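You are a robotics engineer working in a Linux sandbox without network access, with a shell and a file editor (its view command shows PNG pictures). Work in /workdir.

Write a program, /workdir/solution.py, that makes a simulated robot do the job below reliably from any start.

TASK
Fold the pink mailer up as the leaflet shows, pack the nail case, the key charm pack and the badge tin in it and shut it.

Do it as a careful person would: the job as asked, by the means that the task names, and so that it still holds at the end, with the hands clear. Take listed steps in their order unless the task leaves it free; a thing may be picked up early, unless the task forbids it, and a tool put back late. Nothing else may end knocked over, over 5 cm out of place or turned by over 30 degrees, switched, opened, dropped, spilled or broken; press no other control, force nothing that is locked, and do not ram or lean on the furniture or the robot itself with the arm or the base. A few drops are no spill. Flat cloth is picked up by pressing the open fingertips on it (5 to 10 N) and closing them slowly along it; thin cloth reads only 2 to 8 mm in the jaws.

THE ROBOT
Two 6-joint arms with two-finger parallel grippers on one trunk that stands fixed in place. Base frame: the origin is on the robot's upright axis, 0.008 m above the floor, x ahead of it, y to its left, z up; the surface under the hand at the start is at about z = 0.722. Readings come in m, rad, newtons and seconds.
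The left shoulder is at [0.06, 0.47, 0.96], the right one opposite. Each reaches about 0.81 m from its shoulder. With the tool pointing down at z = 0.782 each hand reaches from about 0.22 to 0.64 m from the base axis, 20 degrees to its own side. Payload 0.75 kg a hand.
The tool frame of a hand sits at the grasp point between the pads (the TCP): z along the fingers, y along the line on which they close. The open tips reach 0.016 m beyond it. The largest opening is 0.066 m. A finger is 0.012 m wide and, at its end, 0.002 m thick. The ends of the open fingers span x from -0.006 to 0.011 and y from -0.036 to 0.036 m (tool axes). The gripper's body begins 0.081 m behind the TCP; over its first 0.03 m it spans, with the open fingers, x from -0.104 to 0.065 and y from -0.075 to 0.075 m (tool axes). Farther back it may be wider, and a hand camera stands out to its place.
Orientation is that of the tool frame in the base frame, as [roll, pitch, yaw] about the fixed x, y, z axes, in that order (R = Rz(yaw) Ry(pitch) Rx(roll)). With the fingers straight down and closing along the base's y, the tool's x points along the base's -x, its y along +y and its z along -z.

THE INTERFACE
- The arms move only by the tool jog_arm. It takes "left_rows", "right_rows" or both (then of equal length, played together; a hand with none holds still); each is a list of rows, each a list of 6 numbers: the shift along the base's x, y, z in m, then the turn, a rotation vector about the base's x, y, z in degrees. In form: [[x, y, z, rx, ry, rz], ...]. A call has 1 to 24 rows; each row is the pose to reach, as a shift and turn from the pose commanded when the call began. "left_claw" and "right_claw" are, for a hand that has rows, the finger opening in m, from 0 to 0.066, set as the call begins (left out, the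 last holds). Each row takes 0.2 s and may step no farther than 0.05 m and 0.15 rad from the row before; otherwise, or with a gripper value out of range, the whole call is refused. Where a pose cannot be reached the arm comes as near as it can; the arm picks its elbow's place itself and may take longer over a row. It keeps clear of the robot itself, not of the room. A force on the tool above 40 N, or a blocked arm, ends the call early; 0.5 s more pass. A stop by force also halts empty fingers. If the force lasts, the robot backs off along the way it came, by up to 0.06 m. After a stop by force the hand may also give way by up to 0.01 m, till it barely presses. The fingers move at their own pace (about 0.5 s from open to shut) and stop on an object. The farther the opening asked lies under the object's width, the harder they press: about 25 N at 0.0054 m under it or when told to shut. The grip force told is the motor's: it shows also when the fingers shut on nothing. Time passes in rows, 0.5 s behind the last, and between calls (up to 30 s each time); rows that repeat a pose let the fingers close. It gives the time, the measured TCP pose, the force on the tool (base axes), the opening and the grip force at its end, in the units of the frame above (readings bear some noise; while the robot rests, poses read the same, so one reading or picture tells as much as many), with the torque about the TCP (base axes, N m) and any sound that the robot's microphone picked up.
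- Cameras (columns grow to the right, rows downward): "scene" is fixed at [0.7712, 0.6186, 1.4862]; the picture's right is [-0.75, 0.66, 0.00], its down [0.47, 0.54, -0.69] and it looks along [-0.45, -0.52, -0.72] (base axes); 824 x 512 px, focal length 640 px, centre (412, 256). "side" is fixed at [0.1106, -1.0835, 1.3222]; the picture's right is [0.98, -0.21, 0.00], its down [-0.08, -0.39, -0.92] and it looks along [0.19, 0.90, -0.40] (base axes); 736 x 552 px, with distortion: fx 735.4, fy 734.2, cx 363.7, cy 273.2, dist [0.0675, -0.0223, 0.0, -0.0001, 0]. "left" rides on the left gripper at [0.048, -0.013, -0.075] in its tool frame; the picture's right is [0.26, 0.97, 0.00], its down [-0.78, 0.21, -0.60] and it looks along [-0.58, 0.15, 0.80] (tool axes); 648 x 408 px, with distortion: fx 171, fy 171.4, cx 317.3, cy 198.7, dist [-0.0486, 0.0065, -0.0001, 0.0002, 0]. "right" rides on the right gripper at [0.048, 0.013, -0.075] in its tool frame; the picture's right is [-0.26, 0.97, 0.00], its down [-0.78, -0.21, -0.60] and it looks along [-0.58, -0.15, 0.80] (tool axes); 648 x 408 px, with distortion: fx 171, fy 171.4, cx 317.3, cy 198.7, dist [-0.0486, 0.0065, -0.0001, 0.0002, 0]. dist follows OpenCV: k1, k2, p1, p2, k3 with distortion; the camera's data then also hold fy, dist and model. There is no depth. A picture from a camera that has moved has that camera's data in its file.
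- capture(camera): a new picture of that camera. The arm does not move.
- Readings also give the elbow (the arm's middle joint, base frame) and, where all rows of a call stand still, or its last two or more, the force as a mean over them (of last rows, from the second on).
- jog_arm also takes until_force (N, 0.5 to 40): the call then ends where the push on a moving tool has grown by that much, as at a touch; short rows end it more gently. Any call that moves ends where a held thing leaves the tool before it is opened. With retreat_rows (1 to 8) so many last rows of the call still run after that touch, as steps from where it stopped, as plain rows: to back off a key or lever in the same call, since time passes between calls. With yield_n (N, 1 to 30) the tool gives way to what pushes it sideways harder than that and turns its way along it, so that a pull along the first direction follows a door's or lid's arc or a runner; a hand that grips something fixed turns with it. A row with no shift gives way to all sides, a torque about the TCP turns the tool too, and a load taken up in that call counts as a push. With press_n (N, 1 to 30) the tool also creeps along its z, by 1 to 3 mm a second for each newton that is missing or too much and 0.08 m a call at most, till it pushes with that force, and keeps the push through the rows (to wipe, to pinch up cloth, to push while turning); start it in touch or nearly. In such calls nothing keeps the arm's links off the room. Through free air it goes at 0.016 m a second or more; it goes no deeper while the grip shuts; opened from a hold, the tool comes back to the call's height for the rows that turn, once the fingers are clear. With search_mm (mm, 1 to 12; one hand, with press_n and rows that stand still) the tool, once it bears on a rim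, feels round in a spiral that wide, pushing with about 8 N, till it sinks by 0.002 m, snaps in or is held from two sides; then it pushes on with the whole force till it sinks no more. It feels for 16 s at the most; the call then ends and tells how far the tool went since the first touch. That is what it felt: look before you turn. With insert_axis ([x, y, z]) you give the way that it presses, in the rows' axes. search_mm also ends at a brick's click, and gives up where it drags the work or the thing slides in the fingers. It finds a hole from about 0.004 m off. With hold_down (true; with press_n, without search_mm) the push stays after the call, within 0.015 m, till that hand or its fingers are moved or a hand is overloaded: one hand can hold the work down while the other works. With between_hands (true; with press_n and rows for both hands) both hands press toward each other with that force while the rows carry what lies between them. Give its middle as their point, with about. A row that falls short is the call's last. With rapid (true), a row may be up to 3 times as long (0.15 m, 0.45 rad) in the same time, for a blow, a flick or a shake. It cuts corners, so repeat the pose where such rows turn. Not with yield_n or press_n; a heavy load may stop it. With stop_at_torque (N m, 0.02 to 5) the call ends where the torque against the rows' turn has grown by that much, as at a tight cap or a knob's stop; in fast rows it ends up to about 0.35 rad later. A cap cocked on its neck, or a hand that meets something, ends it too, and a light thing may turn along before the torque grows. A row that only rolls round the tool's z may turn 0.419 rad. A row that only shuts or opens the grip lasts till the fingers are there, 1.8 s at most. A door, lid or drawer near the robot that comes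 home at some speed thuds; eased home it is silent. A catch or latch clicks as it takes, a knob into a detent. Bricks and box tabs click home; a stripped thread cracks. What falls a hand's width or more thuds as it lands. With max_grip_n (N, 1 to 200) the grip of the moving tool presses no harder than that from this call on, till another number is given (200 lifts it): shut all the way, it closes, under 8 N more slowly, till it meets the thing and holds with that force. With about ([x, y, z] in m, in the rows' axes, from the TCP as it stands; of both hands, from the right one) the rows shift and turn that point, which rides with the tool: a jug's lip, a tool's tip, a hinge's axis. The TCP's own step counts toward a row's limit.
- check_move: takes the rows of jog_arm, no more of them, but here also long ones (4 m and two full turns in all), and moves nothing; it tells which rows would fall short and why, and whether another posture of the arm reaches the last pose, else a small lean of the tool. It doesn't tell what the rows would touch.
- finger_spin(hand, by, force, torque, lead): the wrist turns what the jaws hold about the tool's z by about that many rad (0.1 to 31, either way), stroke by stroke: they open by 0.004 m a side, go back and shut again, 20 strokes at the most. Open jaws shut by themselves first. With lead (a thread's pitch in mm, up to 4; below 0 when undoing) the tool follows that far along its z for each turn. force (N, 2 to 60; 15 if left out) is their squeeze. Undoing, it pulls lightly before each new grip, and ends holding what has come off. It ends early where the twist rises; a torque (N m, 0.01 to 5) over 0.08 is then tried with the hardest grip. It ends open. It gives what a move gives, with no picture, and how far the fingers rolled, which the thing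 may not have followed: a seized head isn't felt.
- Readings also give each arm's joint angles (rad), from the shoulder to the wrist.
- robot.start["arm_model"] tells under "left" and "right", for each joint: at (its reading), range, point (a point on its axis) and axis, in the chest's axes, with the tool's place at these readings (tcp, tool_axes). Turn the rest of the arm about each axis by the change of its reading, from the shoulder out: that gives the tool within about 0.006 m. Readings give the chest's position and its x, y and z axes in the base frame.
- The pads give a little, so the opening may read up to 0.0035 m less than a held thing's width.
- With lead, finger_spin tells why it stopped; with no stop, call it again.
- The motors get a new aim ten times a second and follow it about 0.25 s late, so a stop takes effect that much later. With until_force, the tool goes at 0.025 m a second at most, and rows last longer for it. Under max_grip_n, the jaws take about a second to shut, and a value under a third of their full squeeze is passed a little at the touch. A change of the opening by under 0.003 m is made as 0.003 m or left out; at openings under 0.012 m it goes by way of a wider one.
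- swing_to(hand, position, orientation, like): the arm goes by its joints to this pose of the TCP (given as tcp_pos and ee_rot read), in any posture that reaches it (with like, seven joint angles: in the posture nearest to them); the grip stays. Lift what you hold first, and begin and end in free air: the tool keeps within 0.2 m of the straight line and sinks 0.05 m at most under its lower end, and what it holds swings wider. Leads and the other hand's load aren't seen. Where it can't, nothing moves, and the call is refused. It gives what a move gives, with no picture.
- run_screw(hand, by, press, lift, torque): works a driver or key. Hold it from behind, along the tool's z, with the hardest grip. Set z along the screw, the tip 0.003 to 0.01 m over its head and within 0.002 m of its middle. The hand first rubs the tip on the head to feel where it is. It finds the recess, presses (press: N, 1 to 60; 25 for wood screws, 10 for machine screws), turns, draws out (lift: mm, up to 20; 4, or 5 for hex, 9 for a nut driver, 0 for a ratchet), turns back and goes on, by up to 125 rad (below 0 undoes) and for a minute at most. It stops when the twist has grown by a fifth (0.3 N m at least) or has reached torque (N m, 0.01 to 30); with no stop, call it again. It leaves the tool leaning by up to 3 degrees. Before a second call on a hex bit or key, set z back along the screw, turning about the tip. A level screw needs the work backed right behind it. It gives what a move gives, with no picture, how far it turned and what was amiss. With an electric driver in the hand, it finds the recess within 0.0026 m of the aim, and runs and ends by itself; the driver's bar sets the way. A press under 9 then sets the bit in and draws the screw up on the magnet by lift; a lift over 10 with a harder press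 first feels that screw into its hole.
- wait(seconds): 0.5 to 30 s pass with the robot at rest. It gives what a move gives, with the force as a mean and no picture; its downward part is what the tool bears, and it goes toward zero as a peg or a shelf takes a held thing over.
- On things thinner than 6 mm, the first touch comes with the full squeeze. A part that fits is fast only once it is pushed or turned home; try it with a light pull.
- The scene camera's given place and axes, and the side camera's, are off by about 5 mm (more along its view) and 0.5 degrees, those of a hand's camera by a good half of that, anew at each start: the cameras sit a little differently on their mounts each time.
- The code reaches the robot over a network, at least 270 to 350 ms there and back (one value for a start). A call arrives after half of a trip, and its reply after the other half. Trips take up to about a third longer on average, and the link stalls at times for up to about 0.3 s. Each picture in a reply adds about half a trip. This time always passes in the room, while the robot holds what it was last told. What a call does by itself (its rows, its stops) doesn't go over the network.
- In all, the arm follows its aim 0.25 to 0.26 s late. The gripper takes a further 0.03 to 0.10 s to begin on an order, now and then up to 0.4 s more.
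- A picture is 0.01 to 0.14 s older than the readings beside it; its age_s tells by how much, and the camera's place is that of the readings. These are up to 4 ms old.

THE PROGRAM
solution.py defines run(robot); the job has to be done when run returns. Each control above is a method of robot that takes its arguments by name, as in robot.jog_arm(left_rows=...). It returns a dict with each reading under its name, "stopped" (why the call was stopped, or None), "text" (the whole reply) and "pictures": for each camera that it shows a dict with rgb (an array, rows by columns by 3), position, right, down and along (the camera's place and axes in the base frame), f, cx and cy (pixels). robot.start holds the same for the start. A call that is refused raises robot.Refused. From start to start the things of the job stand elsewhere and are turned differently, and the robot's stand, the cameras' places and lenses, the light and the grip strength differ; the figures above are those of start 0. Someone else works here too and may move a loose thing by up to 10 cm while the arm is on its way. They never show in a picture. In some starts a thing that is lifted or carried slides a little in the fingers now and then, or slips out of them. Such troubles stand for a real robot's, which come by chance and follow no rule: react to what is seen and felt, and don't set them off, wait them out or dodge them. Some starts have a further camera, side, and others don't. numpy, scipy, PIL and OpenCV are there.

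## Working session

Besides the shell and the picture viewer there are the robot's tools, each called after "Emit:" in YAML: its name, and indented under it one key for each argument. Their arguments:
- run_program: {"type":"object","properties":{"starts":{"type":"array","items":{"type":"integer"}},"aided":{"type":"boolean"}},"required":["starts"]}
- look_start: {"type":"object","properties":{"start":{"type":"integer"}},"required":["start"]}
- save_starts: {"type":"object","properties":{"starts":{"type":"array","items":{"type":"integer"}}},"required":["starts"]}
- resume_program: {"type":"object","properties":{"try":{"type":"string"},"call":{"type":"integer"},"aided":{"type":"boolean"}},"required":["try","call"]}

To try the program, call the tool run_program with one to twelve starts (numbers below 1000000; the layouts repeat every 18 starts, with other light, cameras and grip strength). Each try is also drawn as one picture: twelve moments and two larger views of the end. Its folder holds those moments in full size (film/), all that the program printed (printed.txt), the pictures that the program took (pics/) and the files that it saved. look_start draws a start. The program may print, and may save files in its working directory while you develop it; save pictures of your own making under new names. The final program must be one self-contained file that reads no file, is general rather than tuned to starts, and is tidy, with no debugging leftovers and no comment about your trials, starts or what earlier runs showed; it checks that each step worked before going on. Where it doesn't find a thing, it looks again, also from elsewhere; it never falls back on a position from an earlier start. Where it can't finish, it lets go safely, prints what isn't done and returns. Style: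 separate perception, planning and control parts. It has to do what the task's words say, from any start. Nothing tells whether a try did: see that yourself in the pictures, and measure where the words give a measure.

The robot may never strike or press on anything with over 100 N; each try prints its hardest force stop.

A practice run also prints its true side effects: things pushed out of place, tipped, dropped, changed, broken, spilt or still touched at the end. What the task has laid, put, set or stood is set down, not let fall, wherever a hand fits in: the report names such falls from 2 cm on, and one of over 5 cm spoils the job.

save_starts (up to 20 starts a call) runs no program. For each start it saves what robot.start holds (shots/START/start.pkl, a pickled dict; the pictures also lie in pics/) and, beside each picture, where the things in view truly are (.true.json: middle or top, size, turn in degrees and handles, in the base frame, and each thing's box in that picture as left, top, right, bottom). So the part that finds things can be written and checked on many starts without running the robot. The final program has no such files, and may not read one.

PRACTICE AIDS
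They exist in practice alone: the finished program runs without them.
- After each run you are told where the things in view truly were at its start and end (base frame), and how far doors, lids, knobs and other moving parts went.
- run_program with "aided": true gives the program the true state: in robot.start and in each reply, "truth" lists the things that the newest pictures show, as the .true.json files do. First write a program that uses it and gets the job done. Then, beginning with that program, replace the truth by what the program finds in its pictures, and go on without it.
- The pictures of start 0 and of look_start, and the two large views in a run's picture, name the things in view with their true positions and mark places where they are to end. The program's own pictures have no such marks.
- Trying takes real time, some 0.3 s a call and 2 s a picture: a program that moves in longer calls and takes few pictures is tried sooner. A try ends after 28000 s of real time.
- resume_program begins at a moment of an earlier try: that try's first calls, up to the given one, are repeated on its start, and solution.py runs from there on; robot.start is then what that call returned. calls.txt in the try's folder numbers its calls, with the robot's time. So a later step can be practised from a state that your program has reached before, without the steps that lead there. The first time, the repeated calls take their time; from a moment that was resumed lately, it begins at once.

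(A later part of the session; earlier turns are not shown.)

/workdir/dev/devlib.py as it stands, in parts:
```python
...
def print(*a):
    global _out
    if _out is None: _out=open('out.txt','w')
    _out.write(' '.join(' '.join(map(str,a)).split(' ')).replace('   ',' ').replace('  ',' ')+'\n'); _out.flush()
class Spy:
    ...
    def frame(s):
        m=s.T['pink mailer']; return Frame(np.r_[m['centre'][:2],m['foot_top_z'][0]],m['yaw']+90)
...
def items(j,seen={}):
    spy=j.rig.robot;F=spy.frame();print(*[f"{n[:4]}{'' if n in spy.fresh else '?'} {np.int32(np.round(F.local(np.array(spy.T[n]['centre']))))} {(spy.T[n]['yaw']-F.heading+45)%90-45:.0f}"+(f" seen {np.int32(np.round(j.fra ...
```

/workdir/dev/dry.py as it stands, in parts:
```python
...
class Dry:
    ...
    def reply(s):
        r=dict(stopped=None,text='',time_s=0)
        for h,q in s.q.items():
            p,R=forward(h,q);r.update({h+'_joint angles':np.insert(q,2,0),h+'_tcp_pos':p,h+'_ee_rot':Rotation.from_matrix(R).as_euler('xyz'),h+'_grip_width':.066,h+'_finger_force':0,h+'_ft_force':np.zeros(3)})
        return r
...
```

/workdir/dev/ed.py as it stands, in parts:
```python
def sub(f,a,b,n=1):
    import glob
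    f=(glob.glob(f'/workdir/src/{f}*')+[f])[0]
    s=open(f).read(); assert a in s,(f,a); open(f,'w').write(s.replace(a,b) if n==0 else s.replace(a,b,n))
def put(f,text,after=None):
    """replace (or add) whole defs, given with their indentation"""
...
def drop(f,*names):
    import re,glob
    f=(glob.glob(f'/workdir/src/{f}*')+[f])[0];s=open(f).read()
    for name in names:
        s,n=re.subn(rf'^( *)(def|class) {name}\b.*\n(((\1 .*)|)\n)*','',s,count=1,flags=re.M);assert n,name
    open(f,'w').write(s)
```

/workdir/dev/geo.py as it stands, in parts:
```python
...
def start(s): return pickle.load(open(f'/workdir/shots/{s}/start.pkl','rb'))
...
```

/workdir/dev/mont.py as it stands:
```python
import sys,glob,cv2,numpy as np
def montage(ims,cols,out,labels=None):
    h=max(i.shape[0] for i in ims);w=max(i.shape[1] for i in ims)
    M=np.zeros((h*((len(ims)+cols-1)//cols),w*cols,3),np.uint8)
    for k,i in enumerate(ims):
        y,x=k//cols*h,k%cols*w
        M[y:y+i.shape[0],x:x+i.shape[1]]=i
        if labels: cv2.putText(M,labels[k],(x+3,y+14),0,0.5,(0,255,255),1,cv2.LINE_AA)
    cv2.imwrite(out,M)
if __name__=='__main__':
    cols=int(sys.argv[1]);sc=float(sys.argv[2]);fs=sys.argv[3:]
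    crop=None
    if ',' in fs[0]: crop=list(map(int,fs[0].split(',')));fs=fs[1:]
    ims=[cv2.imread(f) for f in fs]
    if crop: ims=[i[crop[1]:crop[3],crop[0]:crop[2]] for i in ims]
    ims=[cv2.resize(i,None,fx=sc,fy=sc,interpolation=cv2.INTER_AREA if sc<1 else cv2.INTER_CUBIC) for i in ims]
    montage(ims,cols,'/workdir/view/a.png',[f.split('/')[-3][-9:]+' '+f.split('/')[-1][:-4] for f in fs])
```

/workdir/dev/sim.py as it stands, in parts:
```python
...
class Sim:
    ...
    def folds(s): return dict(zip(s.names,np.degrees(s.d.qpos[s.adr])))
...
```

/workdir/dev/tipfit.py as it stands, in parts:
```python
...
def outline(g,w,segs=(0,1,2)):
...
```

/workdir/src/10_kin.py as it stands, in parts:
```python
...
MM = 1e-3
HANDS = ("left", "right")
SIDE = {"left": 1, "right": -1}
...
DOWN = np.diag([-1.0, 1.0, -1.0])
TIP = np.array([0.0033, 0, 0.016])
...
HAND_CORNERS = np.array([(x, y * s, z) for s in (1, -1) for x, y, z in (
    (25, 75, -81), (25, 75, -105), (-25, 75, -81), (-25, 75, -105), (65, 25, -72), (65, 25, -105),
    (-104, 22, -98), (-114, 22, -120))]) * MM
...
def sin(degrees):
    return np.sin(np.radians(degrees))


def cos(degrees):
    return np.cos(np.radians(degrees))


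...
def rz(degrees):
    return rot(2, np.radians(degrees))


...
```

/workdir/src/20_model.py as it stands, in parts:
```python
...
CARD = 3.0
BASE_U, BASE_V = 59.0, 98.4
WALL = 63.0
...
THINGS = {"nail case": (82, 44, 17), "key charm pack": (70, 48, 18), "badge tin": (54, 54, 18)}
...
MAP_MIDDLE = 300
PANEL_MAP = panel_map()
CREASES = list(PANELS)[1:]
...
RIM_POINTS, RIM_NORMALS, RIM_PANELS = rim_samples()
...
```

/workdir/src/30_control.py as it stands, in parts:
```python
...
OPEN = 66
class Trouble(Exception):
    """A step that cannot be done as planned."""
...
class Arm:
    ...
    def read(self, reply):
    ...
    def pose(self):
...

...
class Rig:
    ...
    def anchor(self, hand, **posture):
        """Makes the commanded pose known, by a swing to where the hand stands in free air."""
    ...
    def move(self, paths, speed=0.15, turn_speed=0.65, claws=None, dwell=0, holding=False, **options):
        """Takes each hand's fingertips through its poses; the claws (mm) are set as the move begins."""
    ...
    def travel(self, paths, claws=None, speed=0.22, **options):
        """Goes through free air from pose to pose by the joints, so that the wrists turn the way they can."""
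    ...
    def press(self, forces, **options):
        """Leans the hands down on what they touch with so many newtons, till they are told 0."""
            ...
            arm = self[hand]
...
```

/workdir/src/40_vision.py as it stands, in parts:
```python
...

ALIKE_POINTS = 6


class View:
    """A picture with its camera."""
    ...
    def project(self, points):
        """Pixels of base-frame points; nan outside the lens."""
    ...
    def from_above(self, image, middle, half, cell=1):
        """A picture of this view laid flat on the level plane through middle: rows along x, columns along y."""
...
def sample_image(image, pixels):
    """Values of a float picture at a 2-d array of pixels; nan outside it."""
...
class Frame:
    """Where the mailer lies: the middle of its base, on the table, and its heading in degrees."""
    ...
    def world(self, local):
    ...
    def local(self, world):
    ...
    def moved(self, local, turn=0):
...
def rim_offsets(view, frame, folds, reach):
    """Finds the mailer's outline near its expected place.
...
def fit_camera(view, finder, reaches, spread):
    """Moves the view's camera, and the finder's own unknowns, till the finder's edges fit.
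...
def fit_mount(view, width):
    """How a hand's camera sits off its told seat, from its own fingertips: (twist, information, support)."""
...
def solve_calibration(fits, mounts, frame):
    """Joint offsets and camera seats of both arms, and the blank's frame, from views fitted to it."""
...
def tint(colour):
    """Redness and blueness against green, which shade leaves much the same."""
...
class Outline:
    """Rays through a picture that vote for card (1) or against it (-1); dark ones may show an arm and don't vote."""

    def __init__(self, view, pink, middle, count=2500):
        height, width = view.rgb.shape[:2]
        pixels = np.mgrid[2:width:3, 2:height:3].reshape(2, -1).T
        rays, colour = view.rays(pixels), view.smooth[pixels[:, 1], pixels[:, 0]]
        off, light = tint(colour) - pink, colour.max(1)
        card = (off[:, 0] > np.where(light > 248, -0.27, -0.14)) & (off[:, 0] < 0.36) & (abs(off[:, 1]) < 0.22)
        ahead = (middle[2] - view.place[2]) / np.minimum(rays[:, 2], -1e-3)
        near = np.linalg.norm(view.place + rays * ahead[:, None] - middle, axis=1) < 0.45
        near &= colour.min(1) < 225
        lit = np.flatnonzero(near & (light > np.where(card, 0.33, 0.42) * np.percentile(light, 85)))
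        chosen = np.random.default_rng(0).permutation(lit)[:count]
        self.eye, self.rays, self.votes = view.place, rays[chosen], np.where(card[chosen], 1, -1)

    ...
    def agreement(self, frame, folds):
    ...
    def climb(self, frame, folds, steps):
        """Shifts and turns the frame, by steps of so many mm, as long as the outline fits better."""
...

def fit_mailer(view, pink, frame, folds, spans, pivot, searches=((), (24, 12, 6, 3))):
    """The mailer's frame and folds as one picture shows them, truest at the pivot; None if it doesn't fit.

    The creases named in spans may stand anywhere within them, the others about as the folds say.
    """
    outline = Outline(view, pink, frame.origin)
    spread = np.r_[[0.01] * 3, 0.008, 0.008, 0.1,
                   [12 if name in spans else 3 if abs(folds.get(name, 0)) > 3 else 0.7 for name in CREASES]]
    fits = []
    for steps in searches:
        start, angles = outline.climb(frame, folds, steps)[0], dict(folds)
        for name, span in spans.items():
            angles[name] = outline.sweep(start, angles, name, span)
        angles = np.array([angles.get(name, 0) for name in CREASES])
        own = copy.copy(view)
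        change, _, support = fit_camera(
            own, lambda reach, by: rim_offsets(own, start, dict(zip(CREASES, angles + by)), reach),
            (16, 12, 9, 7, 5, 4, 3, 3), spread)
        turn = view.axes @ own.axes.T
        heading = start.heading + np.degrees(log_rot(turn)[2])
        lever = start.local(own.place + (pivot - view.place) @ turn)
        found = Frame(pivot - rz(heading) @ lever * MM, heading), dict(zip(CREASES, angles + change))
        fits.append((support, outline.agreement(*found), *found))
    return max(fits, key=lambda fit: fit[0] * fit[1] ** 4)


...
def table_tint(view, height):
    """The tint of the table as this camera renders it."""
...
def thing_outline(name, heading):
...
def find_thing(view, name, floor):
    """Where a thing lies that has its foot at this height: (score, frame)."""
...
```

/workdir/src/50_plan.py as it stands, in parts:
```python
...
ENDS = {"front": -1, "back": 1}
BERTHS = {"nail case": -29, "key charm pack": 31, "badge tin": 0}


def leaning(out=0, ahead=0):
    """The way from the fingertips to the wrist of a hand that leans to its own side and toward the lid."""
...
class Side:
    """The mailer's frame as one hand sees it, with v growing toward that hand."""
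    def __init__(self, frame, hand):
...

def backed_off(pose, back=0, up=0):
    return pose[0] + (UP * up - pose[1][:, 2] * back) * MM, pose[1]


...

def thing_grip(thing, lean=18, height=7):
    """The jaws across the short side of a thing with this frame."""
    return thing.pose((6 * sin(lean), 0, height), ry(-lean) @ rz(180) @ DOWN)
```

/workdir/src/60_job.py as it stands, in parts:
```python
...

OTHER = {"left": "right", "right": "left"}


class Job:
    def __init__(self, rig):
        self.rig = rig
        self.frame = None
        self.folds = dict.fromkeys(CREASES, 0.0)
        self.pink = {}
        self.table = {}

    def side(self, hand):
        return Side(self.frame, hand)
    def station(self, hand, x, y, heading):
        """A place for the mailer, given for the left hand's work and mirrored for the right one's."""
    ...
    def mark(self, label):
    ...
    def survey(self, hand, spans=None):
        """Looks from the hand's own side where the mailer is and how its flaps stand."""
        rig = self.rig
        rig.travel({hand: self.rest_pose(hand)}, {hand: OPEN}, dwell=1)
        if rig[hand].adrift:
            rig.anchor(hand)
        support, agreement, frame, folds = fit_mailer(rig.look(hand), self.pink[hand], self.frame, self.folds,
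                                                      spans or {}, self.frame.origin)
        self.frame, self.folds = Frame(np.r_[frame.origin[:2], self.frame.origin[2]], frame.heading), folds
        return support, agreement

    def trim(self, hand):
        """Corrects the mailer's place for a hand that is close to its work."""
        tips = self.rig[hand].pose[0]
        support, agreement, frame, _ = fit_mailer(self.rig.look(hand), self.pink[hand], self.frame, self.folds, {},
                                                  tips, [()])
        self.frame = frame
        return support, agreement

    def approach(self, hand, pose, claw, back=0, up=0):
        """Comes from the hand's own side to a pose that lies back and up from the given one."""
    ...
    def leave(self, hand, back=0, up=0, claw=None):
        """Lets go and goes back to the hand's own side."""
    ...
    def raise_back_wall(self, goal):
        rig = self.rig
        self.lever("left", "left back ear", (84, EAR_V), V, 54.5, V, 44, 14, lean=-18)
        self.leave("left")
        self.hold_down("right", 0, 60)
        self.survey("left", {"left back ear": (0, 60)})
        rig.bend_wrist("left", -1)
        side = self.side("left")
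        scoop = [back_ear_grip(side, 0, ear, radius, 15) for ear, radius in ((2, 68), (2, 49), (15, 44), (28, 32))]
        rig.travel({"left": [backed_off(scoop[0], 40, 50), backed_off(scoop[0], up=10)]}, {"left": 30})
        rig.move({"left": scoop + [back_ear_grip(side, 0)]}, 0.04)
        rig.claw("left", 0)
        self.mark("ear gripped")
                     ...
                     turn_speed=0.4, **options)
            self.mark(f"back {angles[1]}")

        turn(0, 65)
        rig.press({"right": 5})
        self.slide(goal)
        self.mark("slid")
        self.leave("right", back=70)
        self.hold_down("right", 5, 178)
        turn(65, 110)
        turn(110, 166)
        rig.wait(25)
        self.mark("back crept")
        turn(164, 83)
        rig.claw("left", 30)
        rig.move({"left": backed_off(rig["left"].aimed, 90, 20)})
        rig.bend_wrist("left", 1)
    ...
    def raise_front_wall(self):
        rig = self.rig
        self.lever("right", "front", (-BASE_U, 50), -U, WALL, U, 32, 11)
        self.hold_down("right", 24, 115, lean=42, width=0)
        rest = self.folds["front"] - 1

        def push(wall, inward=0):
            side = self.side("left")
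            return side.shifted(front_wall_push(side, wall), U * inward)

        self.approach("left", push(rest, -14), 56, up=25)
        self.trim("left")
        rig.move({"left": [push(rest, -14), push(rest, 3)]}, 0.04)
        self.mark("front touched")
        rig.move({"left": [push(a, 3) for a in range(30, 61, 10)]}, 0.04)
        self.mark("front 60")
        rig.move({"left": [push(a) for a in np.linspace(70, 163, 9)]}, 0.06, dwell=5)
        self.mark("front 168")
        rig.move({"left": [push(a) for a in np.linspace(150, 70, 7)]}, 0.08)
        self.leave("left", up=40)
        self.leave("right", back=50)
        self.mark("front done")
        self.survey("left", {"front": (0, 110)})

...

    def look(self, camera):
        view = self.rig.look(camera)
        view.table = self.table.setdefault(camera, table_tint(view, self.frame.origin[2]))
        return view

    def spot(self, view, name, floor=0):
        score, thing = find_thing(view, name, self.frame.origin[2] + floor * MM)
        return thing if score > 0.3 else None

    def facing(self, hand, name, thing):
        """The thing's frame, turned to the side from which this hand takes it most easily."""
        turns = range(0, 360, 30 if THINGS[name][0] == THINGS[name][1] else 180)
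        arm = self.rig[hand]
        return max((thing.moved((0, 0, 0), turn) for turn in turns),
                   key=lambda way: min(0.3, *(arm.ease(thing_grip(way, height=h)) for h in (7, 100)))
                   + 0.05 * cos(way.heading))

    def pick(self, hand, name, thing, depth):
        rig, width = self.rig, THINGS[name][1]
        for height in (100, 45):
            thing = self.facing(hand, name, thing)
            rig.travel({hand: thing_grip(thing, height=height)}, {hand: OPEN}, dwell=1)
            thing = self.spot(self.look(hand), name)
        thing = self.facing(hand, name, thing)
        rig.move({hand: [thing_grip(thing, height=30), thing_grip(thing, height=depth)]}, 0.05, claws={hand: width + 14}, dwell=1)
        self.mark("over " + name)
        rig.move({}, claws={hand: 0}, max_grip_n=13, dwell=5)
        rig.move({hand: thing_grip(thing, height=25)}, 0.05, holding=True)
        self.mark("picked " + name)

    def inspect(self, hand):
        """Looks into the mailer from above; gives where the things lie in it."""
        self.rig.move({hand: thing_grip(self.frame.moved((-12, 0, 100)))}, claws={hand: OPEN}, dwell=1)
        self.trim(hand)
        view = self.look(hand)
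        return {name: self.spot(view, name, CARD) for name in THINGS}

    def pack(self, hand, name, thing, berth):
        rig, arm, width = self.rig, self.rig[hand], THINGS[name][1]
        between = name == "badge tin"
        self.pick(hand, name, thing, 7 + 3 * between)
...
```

View /workdir/view/a.png

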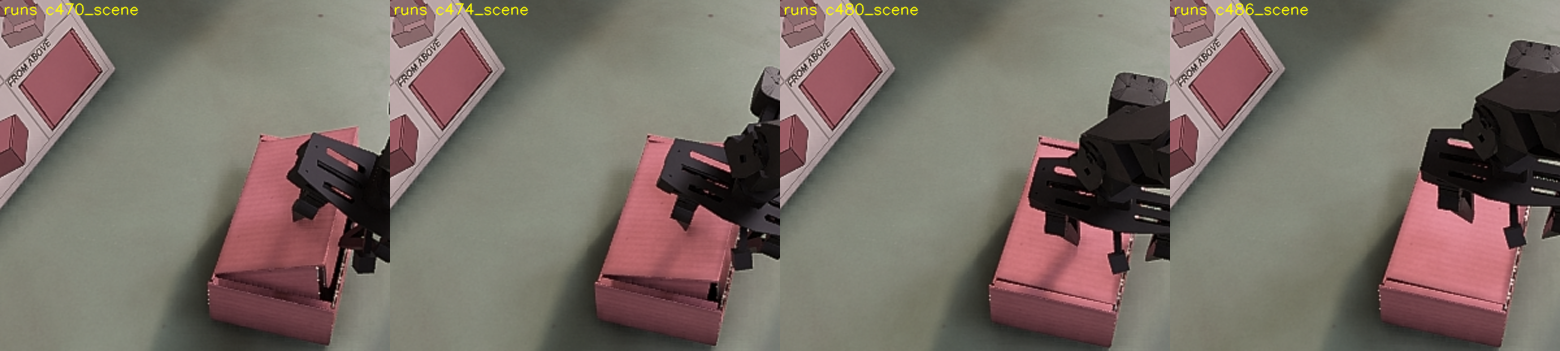

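```bash
cd /workdir && cat > /tmp/c.py <<'EOF'
exec(open('/workdir/dev/pre.py').read())
ims=[]
for s in range(18):
    st=pickle.load(open(f'shots/{s}/start.pkl','rb'))
    T={t['name']:t for c in st['pictures'] for t in json.load(open(f'shots/{s}/pics/000_{c}.true.json'))['things']};z=T['pink mailer']['foot_top_z'][0]
    if s==0: print([n for n in T if 'mailer' not in n])
    mid=np.array([.5,0,z]);im=None
    for c in('scene','side','left','right'):
        if c not in st['pictures']: continue
        v=View(st['pictures'][c],c);a=v.from_above(v.smooth,mid,150,4)
        im=a if im is None else np.where(~(im.max(2,keepdims=True)>62)&np.isfinite(a),a,im)
    im=np.ascontiguousarray(np.nan_to_num(im)[45:250][::-1,::-1,::-1]).astype(np.uint8)
    P=lambda x,y:(int(150-y/.004),int(99-(x-.5)/.004))
    for x in np.arange(.1,.9,.1): cv2.line(im,P(x,.03),P(x,-.03),(0,255,255) if abs(x-.5)>.01 else (255,0,0),1)
    cv2.rectangle(im,P(.335,.23),P(.47,-.23),(255,255,0),1);ims.append(im)
montage(ims,5,'view/a.png',[str(s) for s in range(18)])
EOF
python3 /tmp/c.py
```

```text
['nail case', 'key charm pack', 'badge tin']
```

View /workdir/view/a.png

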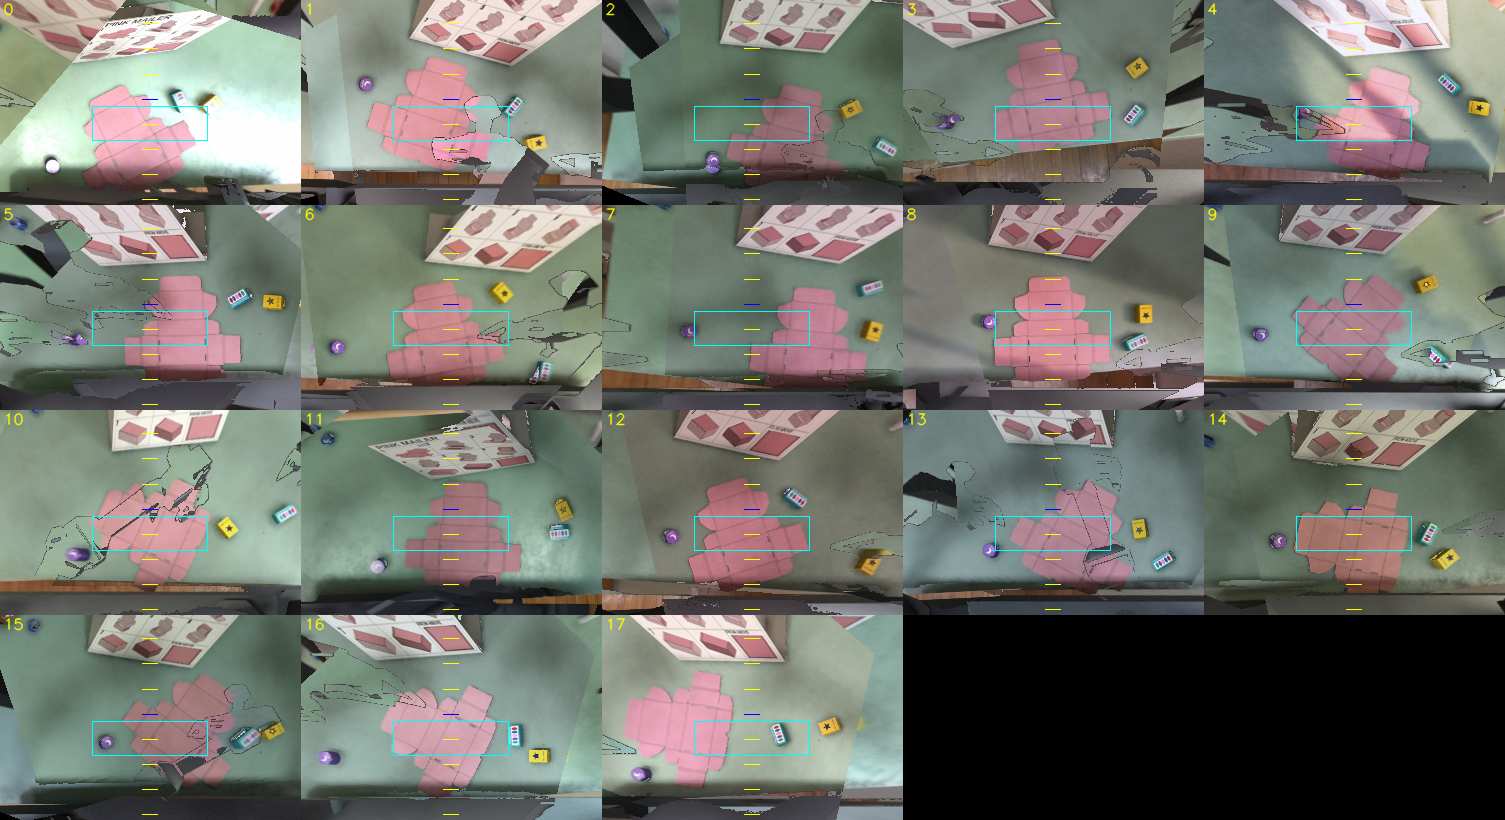

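```bash
cd /workdir && cat > /tmp/p.py <<'EOF'
exec(open('/workdir/dev/ed.py').read())
sub('40','def __init__(self, view, pink, middle, count=2500):','def __init__(self, view, middle, count=2500):')
sub('40','tint(colour) - pink,','tint(colour) - view.pink,')
sub('40','def fit_mailer(view, pink, frame','def fit_mailer(view, frame')
sub('40','Outline(view, pink, frame.origin)','Outline(view, frame.origin)')
sub('40','ALIKE_POINTS = 6\n','ALIKE_POINTS = 6\nPINK_OVER_TABLE = np.array([0.46, 0.17])\n')
put('40','''
def bare_table(view):
    """1 for the pixels that show the table."""
    off = tint(view.smooth) - view.table
    return np.float32((abs(off[..., 0]) < 0.17) & (abs(off[..., 1]) < 0.22) & (view.smooth.max(2) > 60))


def find_blank(views, height):
    """Roughly where the flat blank lies, from all these views together: (score, frame)."""
    middle, half, cell = np.array([0.4, 0, height]), 140, 5
    plan = 0
    for view in views:
        off = tint(view.smooth) - view.pink
        card = (abs(off[..., 0]) < 0.2) & (abs(off[..., 1]) < 0.16) & (view.smooth.max(2) > 60)
        plan = plan + np.nan_to_num(view.from_above(card - bare_table(view), middle, half, cell))
    plan = np.clip(plan, -1.5, 1.5)
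    blank = np.float32(PANEL_MAP.T[::cell, ::cell] < 255)
    reach = MAP_MIDDLE // cell

    def fit(heading):
        body = cv2.warpAffine(blank, cv2.getRotationMatrix2D((reach, reach), heading, 1), blank.shape)
        kernel = 1.6 * body - 0.6 * cv2.dilate(body, np.ones((9, 9)))
        _, score, _, (y, x) = cv2.minMaxLoc(cv2.matchTemplate(plan, kernel / body.sum(), cv2.TM_CCORR))
        return score, Frame(middle + np.array([x + reach - half, y + reach - half, 0]) * cell * MM, heading)

    return max(map(fit, range(-180, 180, 3)), key=lambda found: found[0])


def card_tint(view, frame):
    """The tint of the flat blank as this camera renders it."""
    cells = np.argwhere(cv2.erode(np.uint8(PANEL_MAP.T < 255), np.ones((31, 31))))[::40] - MAP_MIDDLE
    colour = sample_image(view.smooth, view.project(frame.world(np.c_[cells, np.full(len(cells), CARD)]))[None])[0]
    tints = tint(colour[(colour.max(1) > 70) & (colour.max(1) < 250)])
    tints = tints[np.linalg.norm(tints - view.pink, axis=1) < 0.2]
    return np.median(tints, axis=0) if len(tints) > 100 else view.pink
''',after='table_tint')
put('40','''
def fit_camera_to_blank(view, frame):
    """Moves the view's camera to where it stands against the flat blank: (information, support)."""
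    seen = Outline(view, frame.origin).climb(frame, {}, (24, 12, 6))[0]
    view.place, view.axes = frame.world(seen.local(view.place)), frame.axes @ seen.axes.T @ view.axes
    spread = np.r_[[0.05] * 3, [0.25] * 3, [0.01] * len(CREASES)]
    _, information, support = fit_camera(view, lambda reach, _: rim_offsets(view, frame, {}, reach),
                                         (24, 20, 16, 12, 9, 7, 5, 4, 3, 3), spread)
    return information[:6, :6], support
''')
sub('60','fit_mailer(rig.look(hand), self.pink[hand], self.frame, self.folds,\n                                                      spans','fit_mailer(self.look(hand), self.frame, self.folds, spans')
sub('60','fit_mailer(self.rig.look(hand), self.pink[hand], self.frame, self.folds, {},\n                                                  tips','fit_mailer(self.look(hand), self.frame, self.folds, {}, tips')
EOF
python3 /tmp/p.py; cat > /tmp/c.py <<'EOF'
exec(open('/workdir/dev/pre.py').read())
np.set_printoptions(precision=2)
t0=time.time()
for s in range(18):
    st=pickle.load(open(f'shots/{s}/start.pkl','rb'));line=f'{s}'
    T={t['name']:t for c in st['pictures'] for t in json.load(open(f'shots/{s}/pics/000_{c}.true.json'))['things']};m=T['pink mailer'];z=.728
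    F=Frame(np.r_[m['centre'][:2],m['foot_top_z'][0]],m['yaw']+90);vs=[]
    for cam in st['pictures']:
        v=View(st['pictures'][cam],cam);v.table=table_tint(v,z);v.pink=v.table+PINK_OVER_TABLE;vs.append(v)
    sc,f=find_blank(vs,z);line+=f' {sc:.2f} {np.int32((f.origin-F.origin)*1000)} {(f.heading-F.heading+180)%360-180:.0f}'
    for v in vs:
        if v.name in HANDS: H,n=fit_camera_to_blank(v,f);line+=f' | {n} {Outline(v,f.origin).agreement(f,{}):.2f} {card_tint(v,f)-v.table}'
    print(line)
print(time.time()-t0)
EOF
python3 /tmp/c.py
```

```text
0 1.44 [-1  0  6] 0 | 168 0.99 [0.56 0.2 ] | 209 0.98 [0.52 0.27]
1 1.60 [ 5 -1 -7] -1 | 272 0.97 [0.44 0.11] | 260 0.97 [0.43 0.12]
2 1.19 [  1 -10   2] 0 | 158 0.99 [0.55 0.19] | 185 0.98 [0.44 0.18]
3 1.59 [11  0 -3] 1 | 279 0.95 [0.45 0.16] | 263 0.99 [0.53 0.22]
4 1.53 [  6 -13  -2] 1 | 197 0.99 [0.55 0.16] | 214 0.99 [0.54 0.17]
5 1.61 [11 -4  2] 2 | 180 0.98 [0.5  0.21] | 222 0.99 [0.44 0.18]
6 1.45 [  5   9 -11] -1 | 207 0.98 [0.5  0.22] | 209 0.99 [0.48 0.19]
7 1.41 [-1  9 -7] -1 | 214 0.99 [0.53 0.26] | 173 0.98 [0.44 0.19]
8 1.48 [  3 -10  -8] 1 | 216 0.97 [0.46 0.17] | 266 0.88 [0.36 0.13]
9 1.57 [12  4 -9] 0 | 187 0.98 [0.45 0.14] | 261 0.98 [0.51 0.13]
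10 1.34 [ -3  13 -11] -3 | 22 0.87 [0.48 0.17] | 237 0.97 [0.39 0.11]
11 1.49 [6 8 3] -1 | 147 0.98 [0.46 0.15] | 273 0.98 [0.45 0.17]
12 1.53 [-8 -9  5] 0 | 174 0.98 [0.46 0.2 ] | 258 0.98 [0.44 0.16]
13 1.49 [-1 -6 -1] 0 | 161 0.99 [0.45 0.09] | 225 0.97 [0.42 0.1 ]
14 1.35 [ 14 -10 -11] 4 | 143 0.98 [0.45 0.11] | 231 0.99 [0.48 0.08]
15 1.62 [ 5 -2  5] -1 | 170 0.98 [0.47 0.12] | 221 0.97 [0.47 0.11]
16 1.49 [-1 -5 -7] 3 | 143 0.97 [0.38 0.15] | 204 0.98 [0.42 0.17]
17 1.55 [ 5  2 -4] 0 | 197 0.96 [0.45 0.23] | 297 0.97 [0.43 0.21]
10.815467119216919
```

```bash
cd /workdir && cat > /tmp/p.py <<'EOF'
exec(open('/workdir/dev/ed.py').read())
sub('50','''BERTHS = {"nail case": -29, "key charm pack": 31, "badge tin": 0}
''','''BERTHS = {"nail case": -56, "key charm pack": 54, "badge tin": -2}
PACKING_LEAN = 15
# Place of the fingertips, lean to the side and ahead, and turn of the jaws.
CALIBRATION_VIEWS = (((-10, 170, 250), 0, 0, 0), ((60, 60, 150), 5, -5, -50), ((130, 110, 100), 35, -10, 0),
                     ((60, 160, 120), 0, 20, 70), ((40, 60, 100), 45, 0, 40), ((60, 40, 100), 5, 0, 0),
                     ((100, 170, 110), 50, 4, -90), ((50, 30, 110), 0, -18, -180), ((40, 195, 235), 8, 0, -90))
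LOOKOUTS = ((0.32, 0.33), (0.22, 0.38), (0.42, 0.26), (0.42, 0.42), (0.24, 0.22))
PARKING = [(x, y) for x in np.arange(0.32, 0.53, 0.02) for y in np.arange(0.31, 0.44, 0.02)]
''')
sub('50','def thing_grip(thing, lean=18, height=7):','def thing_grip(thing, height=7, lean=PACKING_LEAN):')
put('50','''
def thing_radius(name):
    return np.linalg.norm(thing_outline(name, 0)[0])


def in_the_way(name, place, frames):
    """Whether a thing lies where the hands fold the mailer, or where the blank passes through these frames."""
    passing = min(np.linalg.norm(RIM_POINTS - frame.local(place), axis=1).min() for frame in frames)
    return min(abs(place[1]) / MM - 250, passing) < thing_radius(name) + 25


def clearance(frame, pose, opening):
    """How far a hand stays from the tray and its upright lid, in mm."""
    fingers = [(x * reach, s * (opening / 2 + thick), z) for x in (-1, 1) for s in (-1, 1)
               for reach, thick, z in ((7, 2, 16), (16, 13, -10), (25, 26, -40), (25, 34, -60))]
    rim = np.r_[np.array(fingers) * MM, HAND_CORNERS]
    points = frame.local(pose[0] + ((rim[:, None] + rim).reshape(-1, 3) / 2 - TIP) @ pose[1].T)
    u, v, z = points.T
    to_walls = np.maximum(abs(np.maximum(abs(u) - BASE_U, abs(v) - BASE_V + 4)) - 4, z - WALL - 2)
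    to_lid = np.maximum.reduce([abs(u - BASE_U) - 2, abs(v) - 141, WALL - z, z - 240])
    return np.minimum(to_walls, to_lid).min()


def carried(pose, start, frames):
    """The poses of a hand that takes the mailer from its start frame through the others."""
    return [frame.pose(start.local(pose[0]), start.axes.T @ pose[1]) for frame in frames]
''',after='thing_grip')
put('40','''
    def way_to(self, goal):
        """Frames that lead to the goal in small steps."""
        steps = int(max(abs(goal.heading - self.heading) / 6, np.linalg.norm(self.local(goal.origin)) / 40)) + 1
        return [Frame(self.origin + (goal.origin - self.origin) * share,
                      self.heading + (goal.heading - self.heading) * share) for share in np.arange(1, steps + 1) / steps]

    def distance(self, other):
        """How far a point 100 mm from the middle may lie from its place in the other frame, in mm."""
        return np.linalg.norm(self.local(other.origin)) + 100 * abs(np.radians(other.heading - self.heading))
''',after='moved')
drop('40','toward')
put('40','''
def free_radius(view, middle, ignored, radius):
    """A function that tells how far the bare table reaches round a place, in mm; one round patch counts as bare."""
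    half, cell = 70, 4
    bare = np.nan_to_num(view.from_above(bare_table(view), middle, half, cell))

    def cell_of(place):
        return np.int32(np.round((place - middle)[:2] / MM / cell)) + half

    cv2.circle(bare, cell_of(ignored)[::-1].tolist(), int(radius / cell), 1, -1)
    room = cv2.distanceTransform(np.uint8(cv2.medianBlur(bare, 5) > 0.5), cv2.DIST_L2, 3) * cell
    return lambda place: room[tuple(cell_of(place))]
''',after='bare_table')
drop('60','shift','spread','facing','pick','pack','inspect','spot','look')
put('60','''
    def look(self, camera):
        view = self.rig.look(camera)
        view.table, view.pink = self.table[camera], self.pink[camera]
        return view

    def find_mailer(self):
        """Takes the hands aside and finds the flat blank in the pictures of all cameras."""
        rig = self.rig
        views = [View(picture, name) for name, picture in rig.reply["pictures"].items()]
        for view in views:
            view.table = self.table[view.name] = table_tint(view, TABLE_GUESS)
            view.pink = self.pink[view.name] = view.table + PINK_OVER_TABLE
        for hand in HANDS:
            rig.anchor(hand)
        for y in (0.36, 0.2, 0.36):
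            score, self.frame = find_blank(views, TABLE_GUESS)
            rig.travel({hand: (np.array([0.33, SIDE[hand] * y, 0.98]), DOWN) for hand in HANDS})
            if score > 0.6 and y > 0.3:
                return
            views = [self.look(camera) for camera in self.table]
        raise Trouble("the flat mailer is nowhere in sight")

    def calibrate(self, count=None):
        """Finds each arm's joint offsets and the blank's true place from pictures of its outline."""
        rig, fits, mounts = self.rig, [], dict.fromkeys(HANDS, (np.zeros(6), np.eye(6), 0))
        start = self.frame
        for hand in HANDS:
            side = Side(self.station(hand, 0.33, 0, 0), hand)
            for place, out, ahead, turn in CALIBRATION_VIEWS[:count]:
                rig.travel({hand: side.pose(place, leaning(out, ahead), rz(turn) @ V)}, {hand: OPEN}, dwell=2)
                view = self.look(hand)
                mounts[hand] = max(mounts[hand], fit_mount(view, rig[hand].width), key=lambda mount: mount[2])
                view.place, view.axes = carried((view.place, view.axes), self.frame, [start])[0]
                information, support = fit_camera_to_blank(view, start)
                self.mark(f"cal {support}")
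                if support > 60:
                    fits.append((view, information))
                    found, self.frame, errors = solve_calibration(fits, mounts, start)
                    for arm, own in zip(rig.arms.values(), found):
                        arm.offset, arm.mount = own
            tints = [card_tint(view, start) for view, _ in fits if view.name == hand]
            rig.travel({hand: side.pose((0, 300, 235), leaning(8), U)})
            if len(tints) < 3:
                raise Trouble(f"the {hand} camera does not make out the mailer's outline")
            self.pink[hand] = np.median(tints, axis=0)
        self.mark(f"calibrated {errors}")

    def spot(self, view, name, floor=0):
        score, thing = find_thing(view, name, self.frame.origin[2] + floor * MM)
        return thing if score > 0.3 else None

    def overlook(self, hand, lookout=LOOKOUTS[0]):
        self.rig.travel({hand: thing_grip(self.station(hand, *lookout, 0), 250)}, {hand: OPEN}, dwell=1)
        return self.look(hand)

    def seek(self, name):
        """Looks for a thing on the table, from one place after another: (the hand on its side, its frame)."""
        for lookout in LOOKOUTS:
            for hand in sorted(HANDS, key=lambda hand: hand != self.nearest.get(name)):
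                thing = self.spot(self.overlook(hand, lookout), name) or self.spot(self.look("scene"), name)
                if thing:
                    self.nearest[name] = HANDS[int(thing.origin[1] < 0)]
                    return self.nearest[name], thing
        raise Trouble(f"the {name} is nowhere in sight")

    def facing(self, hand, name, thing, leans):
        """The thing's frame, turned to the side from which the hand takes it best, and the hand's lean."""
        length, width, _ = THINGS[name]

        def merit(way):
            poses = [thing_grip(way[0], height, way[1]) for height in (7, 45, 100)]
            ease = min(0.3, *map(self.rig[hand].ease, poses))
            if self.folds["back"] > 45:
                ease = min(ease, *(clearance(self.frame, pose, width + 10) / 40 for pose in poses))
            return ease + (ease > 0) * 0.03 * (2 + cos(way[0].heading) + cos(3 * (way[1] - PACKING_LEAN)))

        best = max(((thing.moved((0, 0, 0), turn), lean) for turn in range(0, 360, 15 if length == width else 180)
                    for lean in leans), key=merit)
        return best if merit(best) > 0 else None

    def pick(self, hand, name, thing, leans, floor=0):
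        """Takes a thing across its short side, looking at it again on the way down; gives its frame and the lean."""
        rig, width = self.rig, THINGS[name][1]
        height = 100
        for _ in range(6):
            way = self.facing(hand, name, thing, leans)
            if not way:
                raise Trouble(f"the {name} lies where the {hand} hand cannot take it")
            (thing, lean), seen = way, None
            if not height:
                break
            rig.travel({hand: thing_grip(thing, height, lean)}, {hand: OPEN}, dwell=1)
            seen = self.spot(self.look(hand), name, floor)
            if not seen:
                raise Trouble(f"the {name} is gone from its place")
            off = np.linalg.norm(thing.local(seen.origin))
            thing, height = seen, 100 if off > 30 else 45 if off > 6 or height > 45 else 0
        rig.move({hand: [thing_grip(thing, z, lean) for z in (30, GRIP_HEIGHTS[name])]}, 0.05,
                 claws={hand: width + 12}, dwell=1)
        rig.move({}, claws={hand: 0}, max_grip_n=13, dwell=5)
        rig.move({hand: thing_grip(thing, 17, lean)}, 0.04, holding=True)
        self.mark("picked " + name)
        if abs(rig[hand].width - width + 1) > 4:
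            raise Trouble(f"the {name} is not in the fingers")
        return thing, lean

    def park(self, hand, name, thing, frames):
        """Sets a thing down on bare table beside the work."""
        rig, view = self.rig, self.overlook(hand)
        radius = thing_radius(name)
        room = free_radius(view, self.station(hand, 0.42, 0.37, 0).origin, thing.origin, radius + 12)
        others = [self.spot(view, other) for other in THINGS if other != name]
        places = [place for place in (self.station(hand, x, y, 0) for x, y in PARKING)
                  if not in_the_way(name, place.origin - V * SIDE[hand] * 0.008, frames)
                  and all(np.linalg.norm(place.local(other.origin)) > 105 for other in others if other)]
        if not places:
            raise Trouble(f"there is no room to put the {name} aside")
        place = max(places, key=lambda place: min(room(place.origin), radius + 35)
                    - np.linalg.norm(place.local(thing.origin)) / 20)
        thing, lean = self.pick(hand, name, thing, (PACKING_LEAN, 0, -15, 28, -28))
        height = GRIP_HEIGHTS[name]
        rig.travel({hand: [thing_grip(frame, height + 30, lean) for frame in (thing, place)]}, speed=0.15, holding=True)
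        rig.move({hand: thing_grip(place, height, lean)}, 0.04, dwell=1)
        rig.move({}, claws={hand: THINGS[name][1] + 12}, max_grip_n=200, dwell=2)
        rig.move({hand: thing_grip(place, 70, lean)})
        self.mark("parked " + name)

    def clear_table(self, frames):
        """Puts aside the things that are in the way."""
        for name in THINGS:
            hand, thing = self.seek(name)
            if in_the_way(name, thing.origin, frames):
                self.park(hand, name, thing, frames)
                if in_the_way(name, self.seek(name)[1].origin, frames):
                    raise Trouble(f"the {name} is still in the way")

    def drag(self, goal):
        """Drags the flat blank to the goal with one hand's fingertips."""
        frames = self.frame.way_to(goal)

        def touch(hand, turn):
            return self.side(hand).pose((20, 0, CARD + 1.5) + rz(turn) @ V * 30, rz(turn) @ leaning(22), rz(turn) @ U)

        def merit(way):
            return min(map(self.rig[way[0]].ease, carried(touch(*way), self.frame, [self.frame] + frames)))

        hand, turn = max(((hand, turn) for hand in HANDS for turn in range(-180, 180, 15)), key=merit)
        self.hold_down(hand, touch(hand, turn), force=12)
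        self.slide(goal, [hand])
        self.leave(hand, up=40)
        self.survey(hand)

    def square_blank(self):
        """Brings the flat blank before the robot, with its lid pointing away."""
        goal = self.station("left", 0.33, 0.01, 0)
        self.clear_table(self.frame.way_to(goal))
        for _ in range(3):
            if self.frame.distance(goal) > 20:
                self.drag(goal)
        if self.frame.distance(goal) > 30:
            raise Trouble("the flat mailer does not follow the fingers")
''',after='mark')
put('60','''
    def hold_down(self, hand, pose, width=OPEN, force=18):
        """Sets the fingertips on the flat card and keeps pressing."""
        self.approach(hand, pose, width, back=50)
        self.rig.move({hand: backed_off(pose, up=6)})
        self.rig.move({hand: pose}, 0.02)
        self.rig.press({hand: force})

    def slide(self, goal, hands=HANDS):
        """Takes the mailer along to a new place with the hands that hold it."""
        frames = self.frame.way_to(goal)
        self.rig.move({hand: carried(self.rig[hand].aimed, self.frame, frames) for hand in hands}, 0.05, 0.3)
        self.frame = goal
''')
put('50','''
def flat_press(side, u, v, lean=30):
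    return side.pose((u, v, CARD - 0.5 + 5 * sin(lean)), leaning(lean), U)
''',after='backed_off')
sub('60','self.hold_down("right", 0, 60)','self.hold_down("right", flat_press(self.side("right"), 0, 60))')
sub('60','self.hold_down("right", 5, 178)','self.hold_down("right", flat_press(self.side("right"), 5, 178))')
sub('60','self.hold_down("right", 24, 115, lean=42, width=0)','self.hold_down("right", flat_press(self.side("right"), 24, 115, 42), width=0)')
sub('60','        self.table = {}\n','        self.table = {}\n        self.nearest = {}\n')
sub('60','"right": "left"}\n','"right": "left"}\nTABLE_GUESS = 0.728\n')
sub('50','PACKING_LEAN = 15\n','PACKING_LEAN = 15\nGRIP_HEIGHTS = {"nail case": 7, "key charm pack": 7, "badge tin": 10}\n')
EOF
python3 /tmp/p.py; grep -n "def travel" -A14 src/30_control.py | head -3
```

```text
224:    def travel(self, paths, claws=None, speed=0.22, **options):
225-        """Goes through free air from pose to pose by the joints, so that the wrists turn the way they can."""
226-        dense = {}
```

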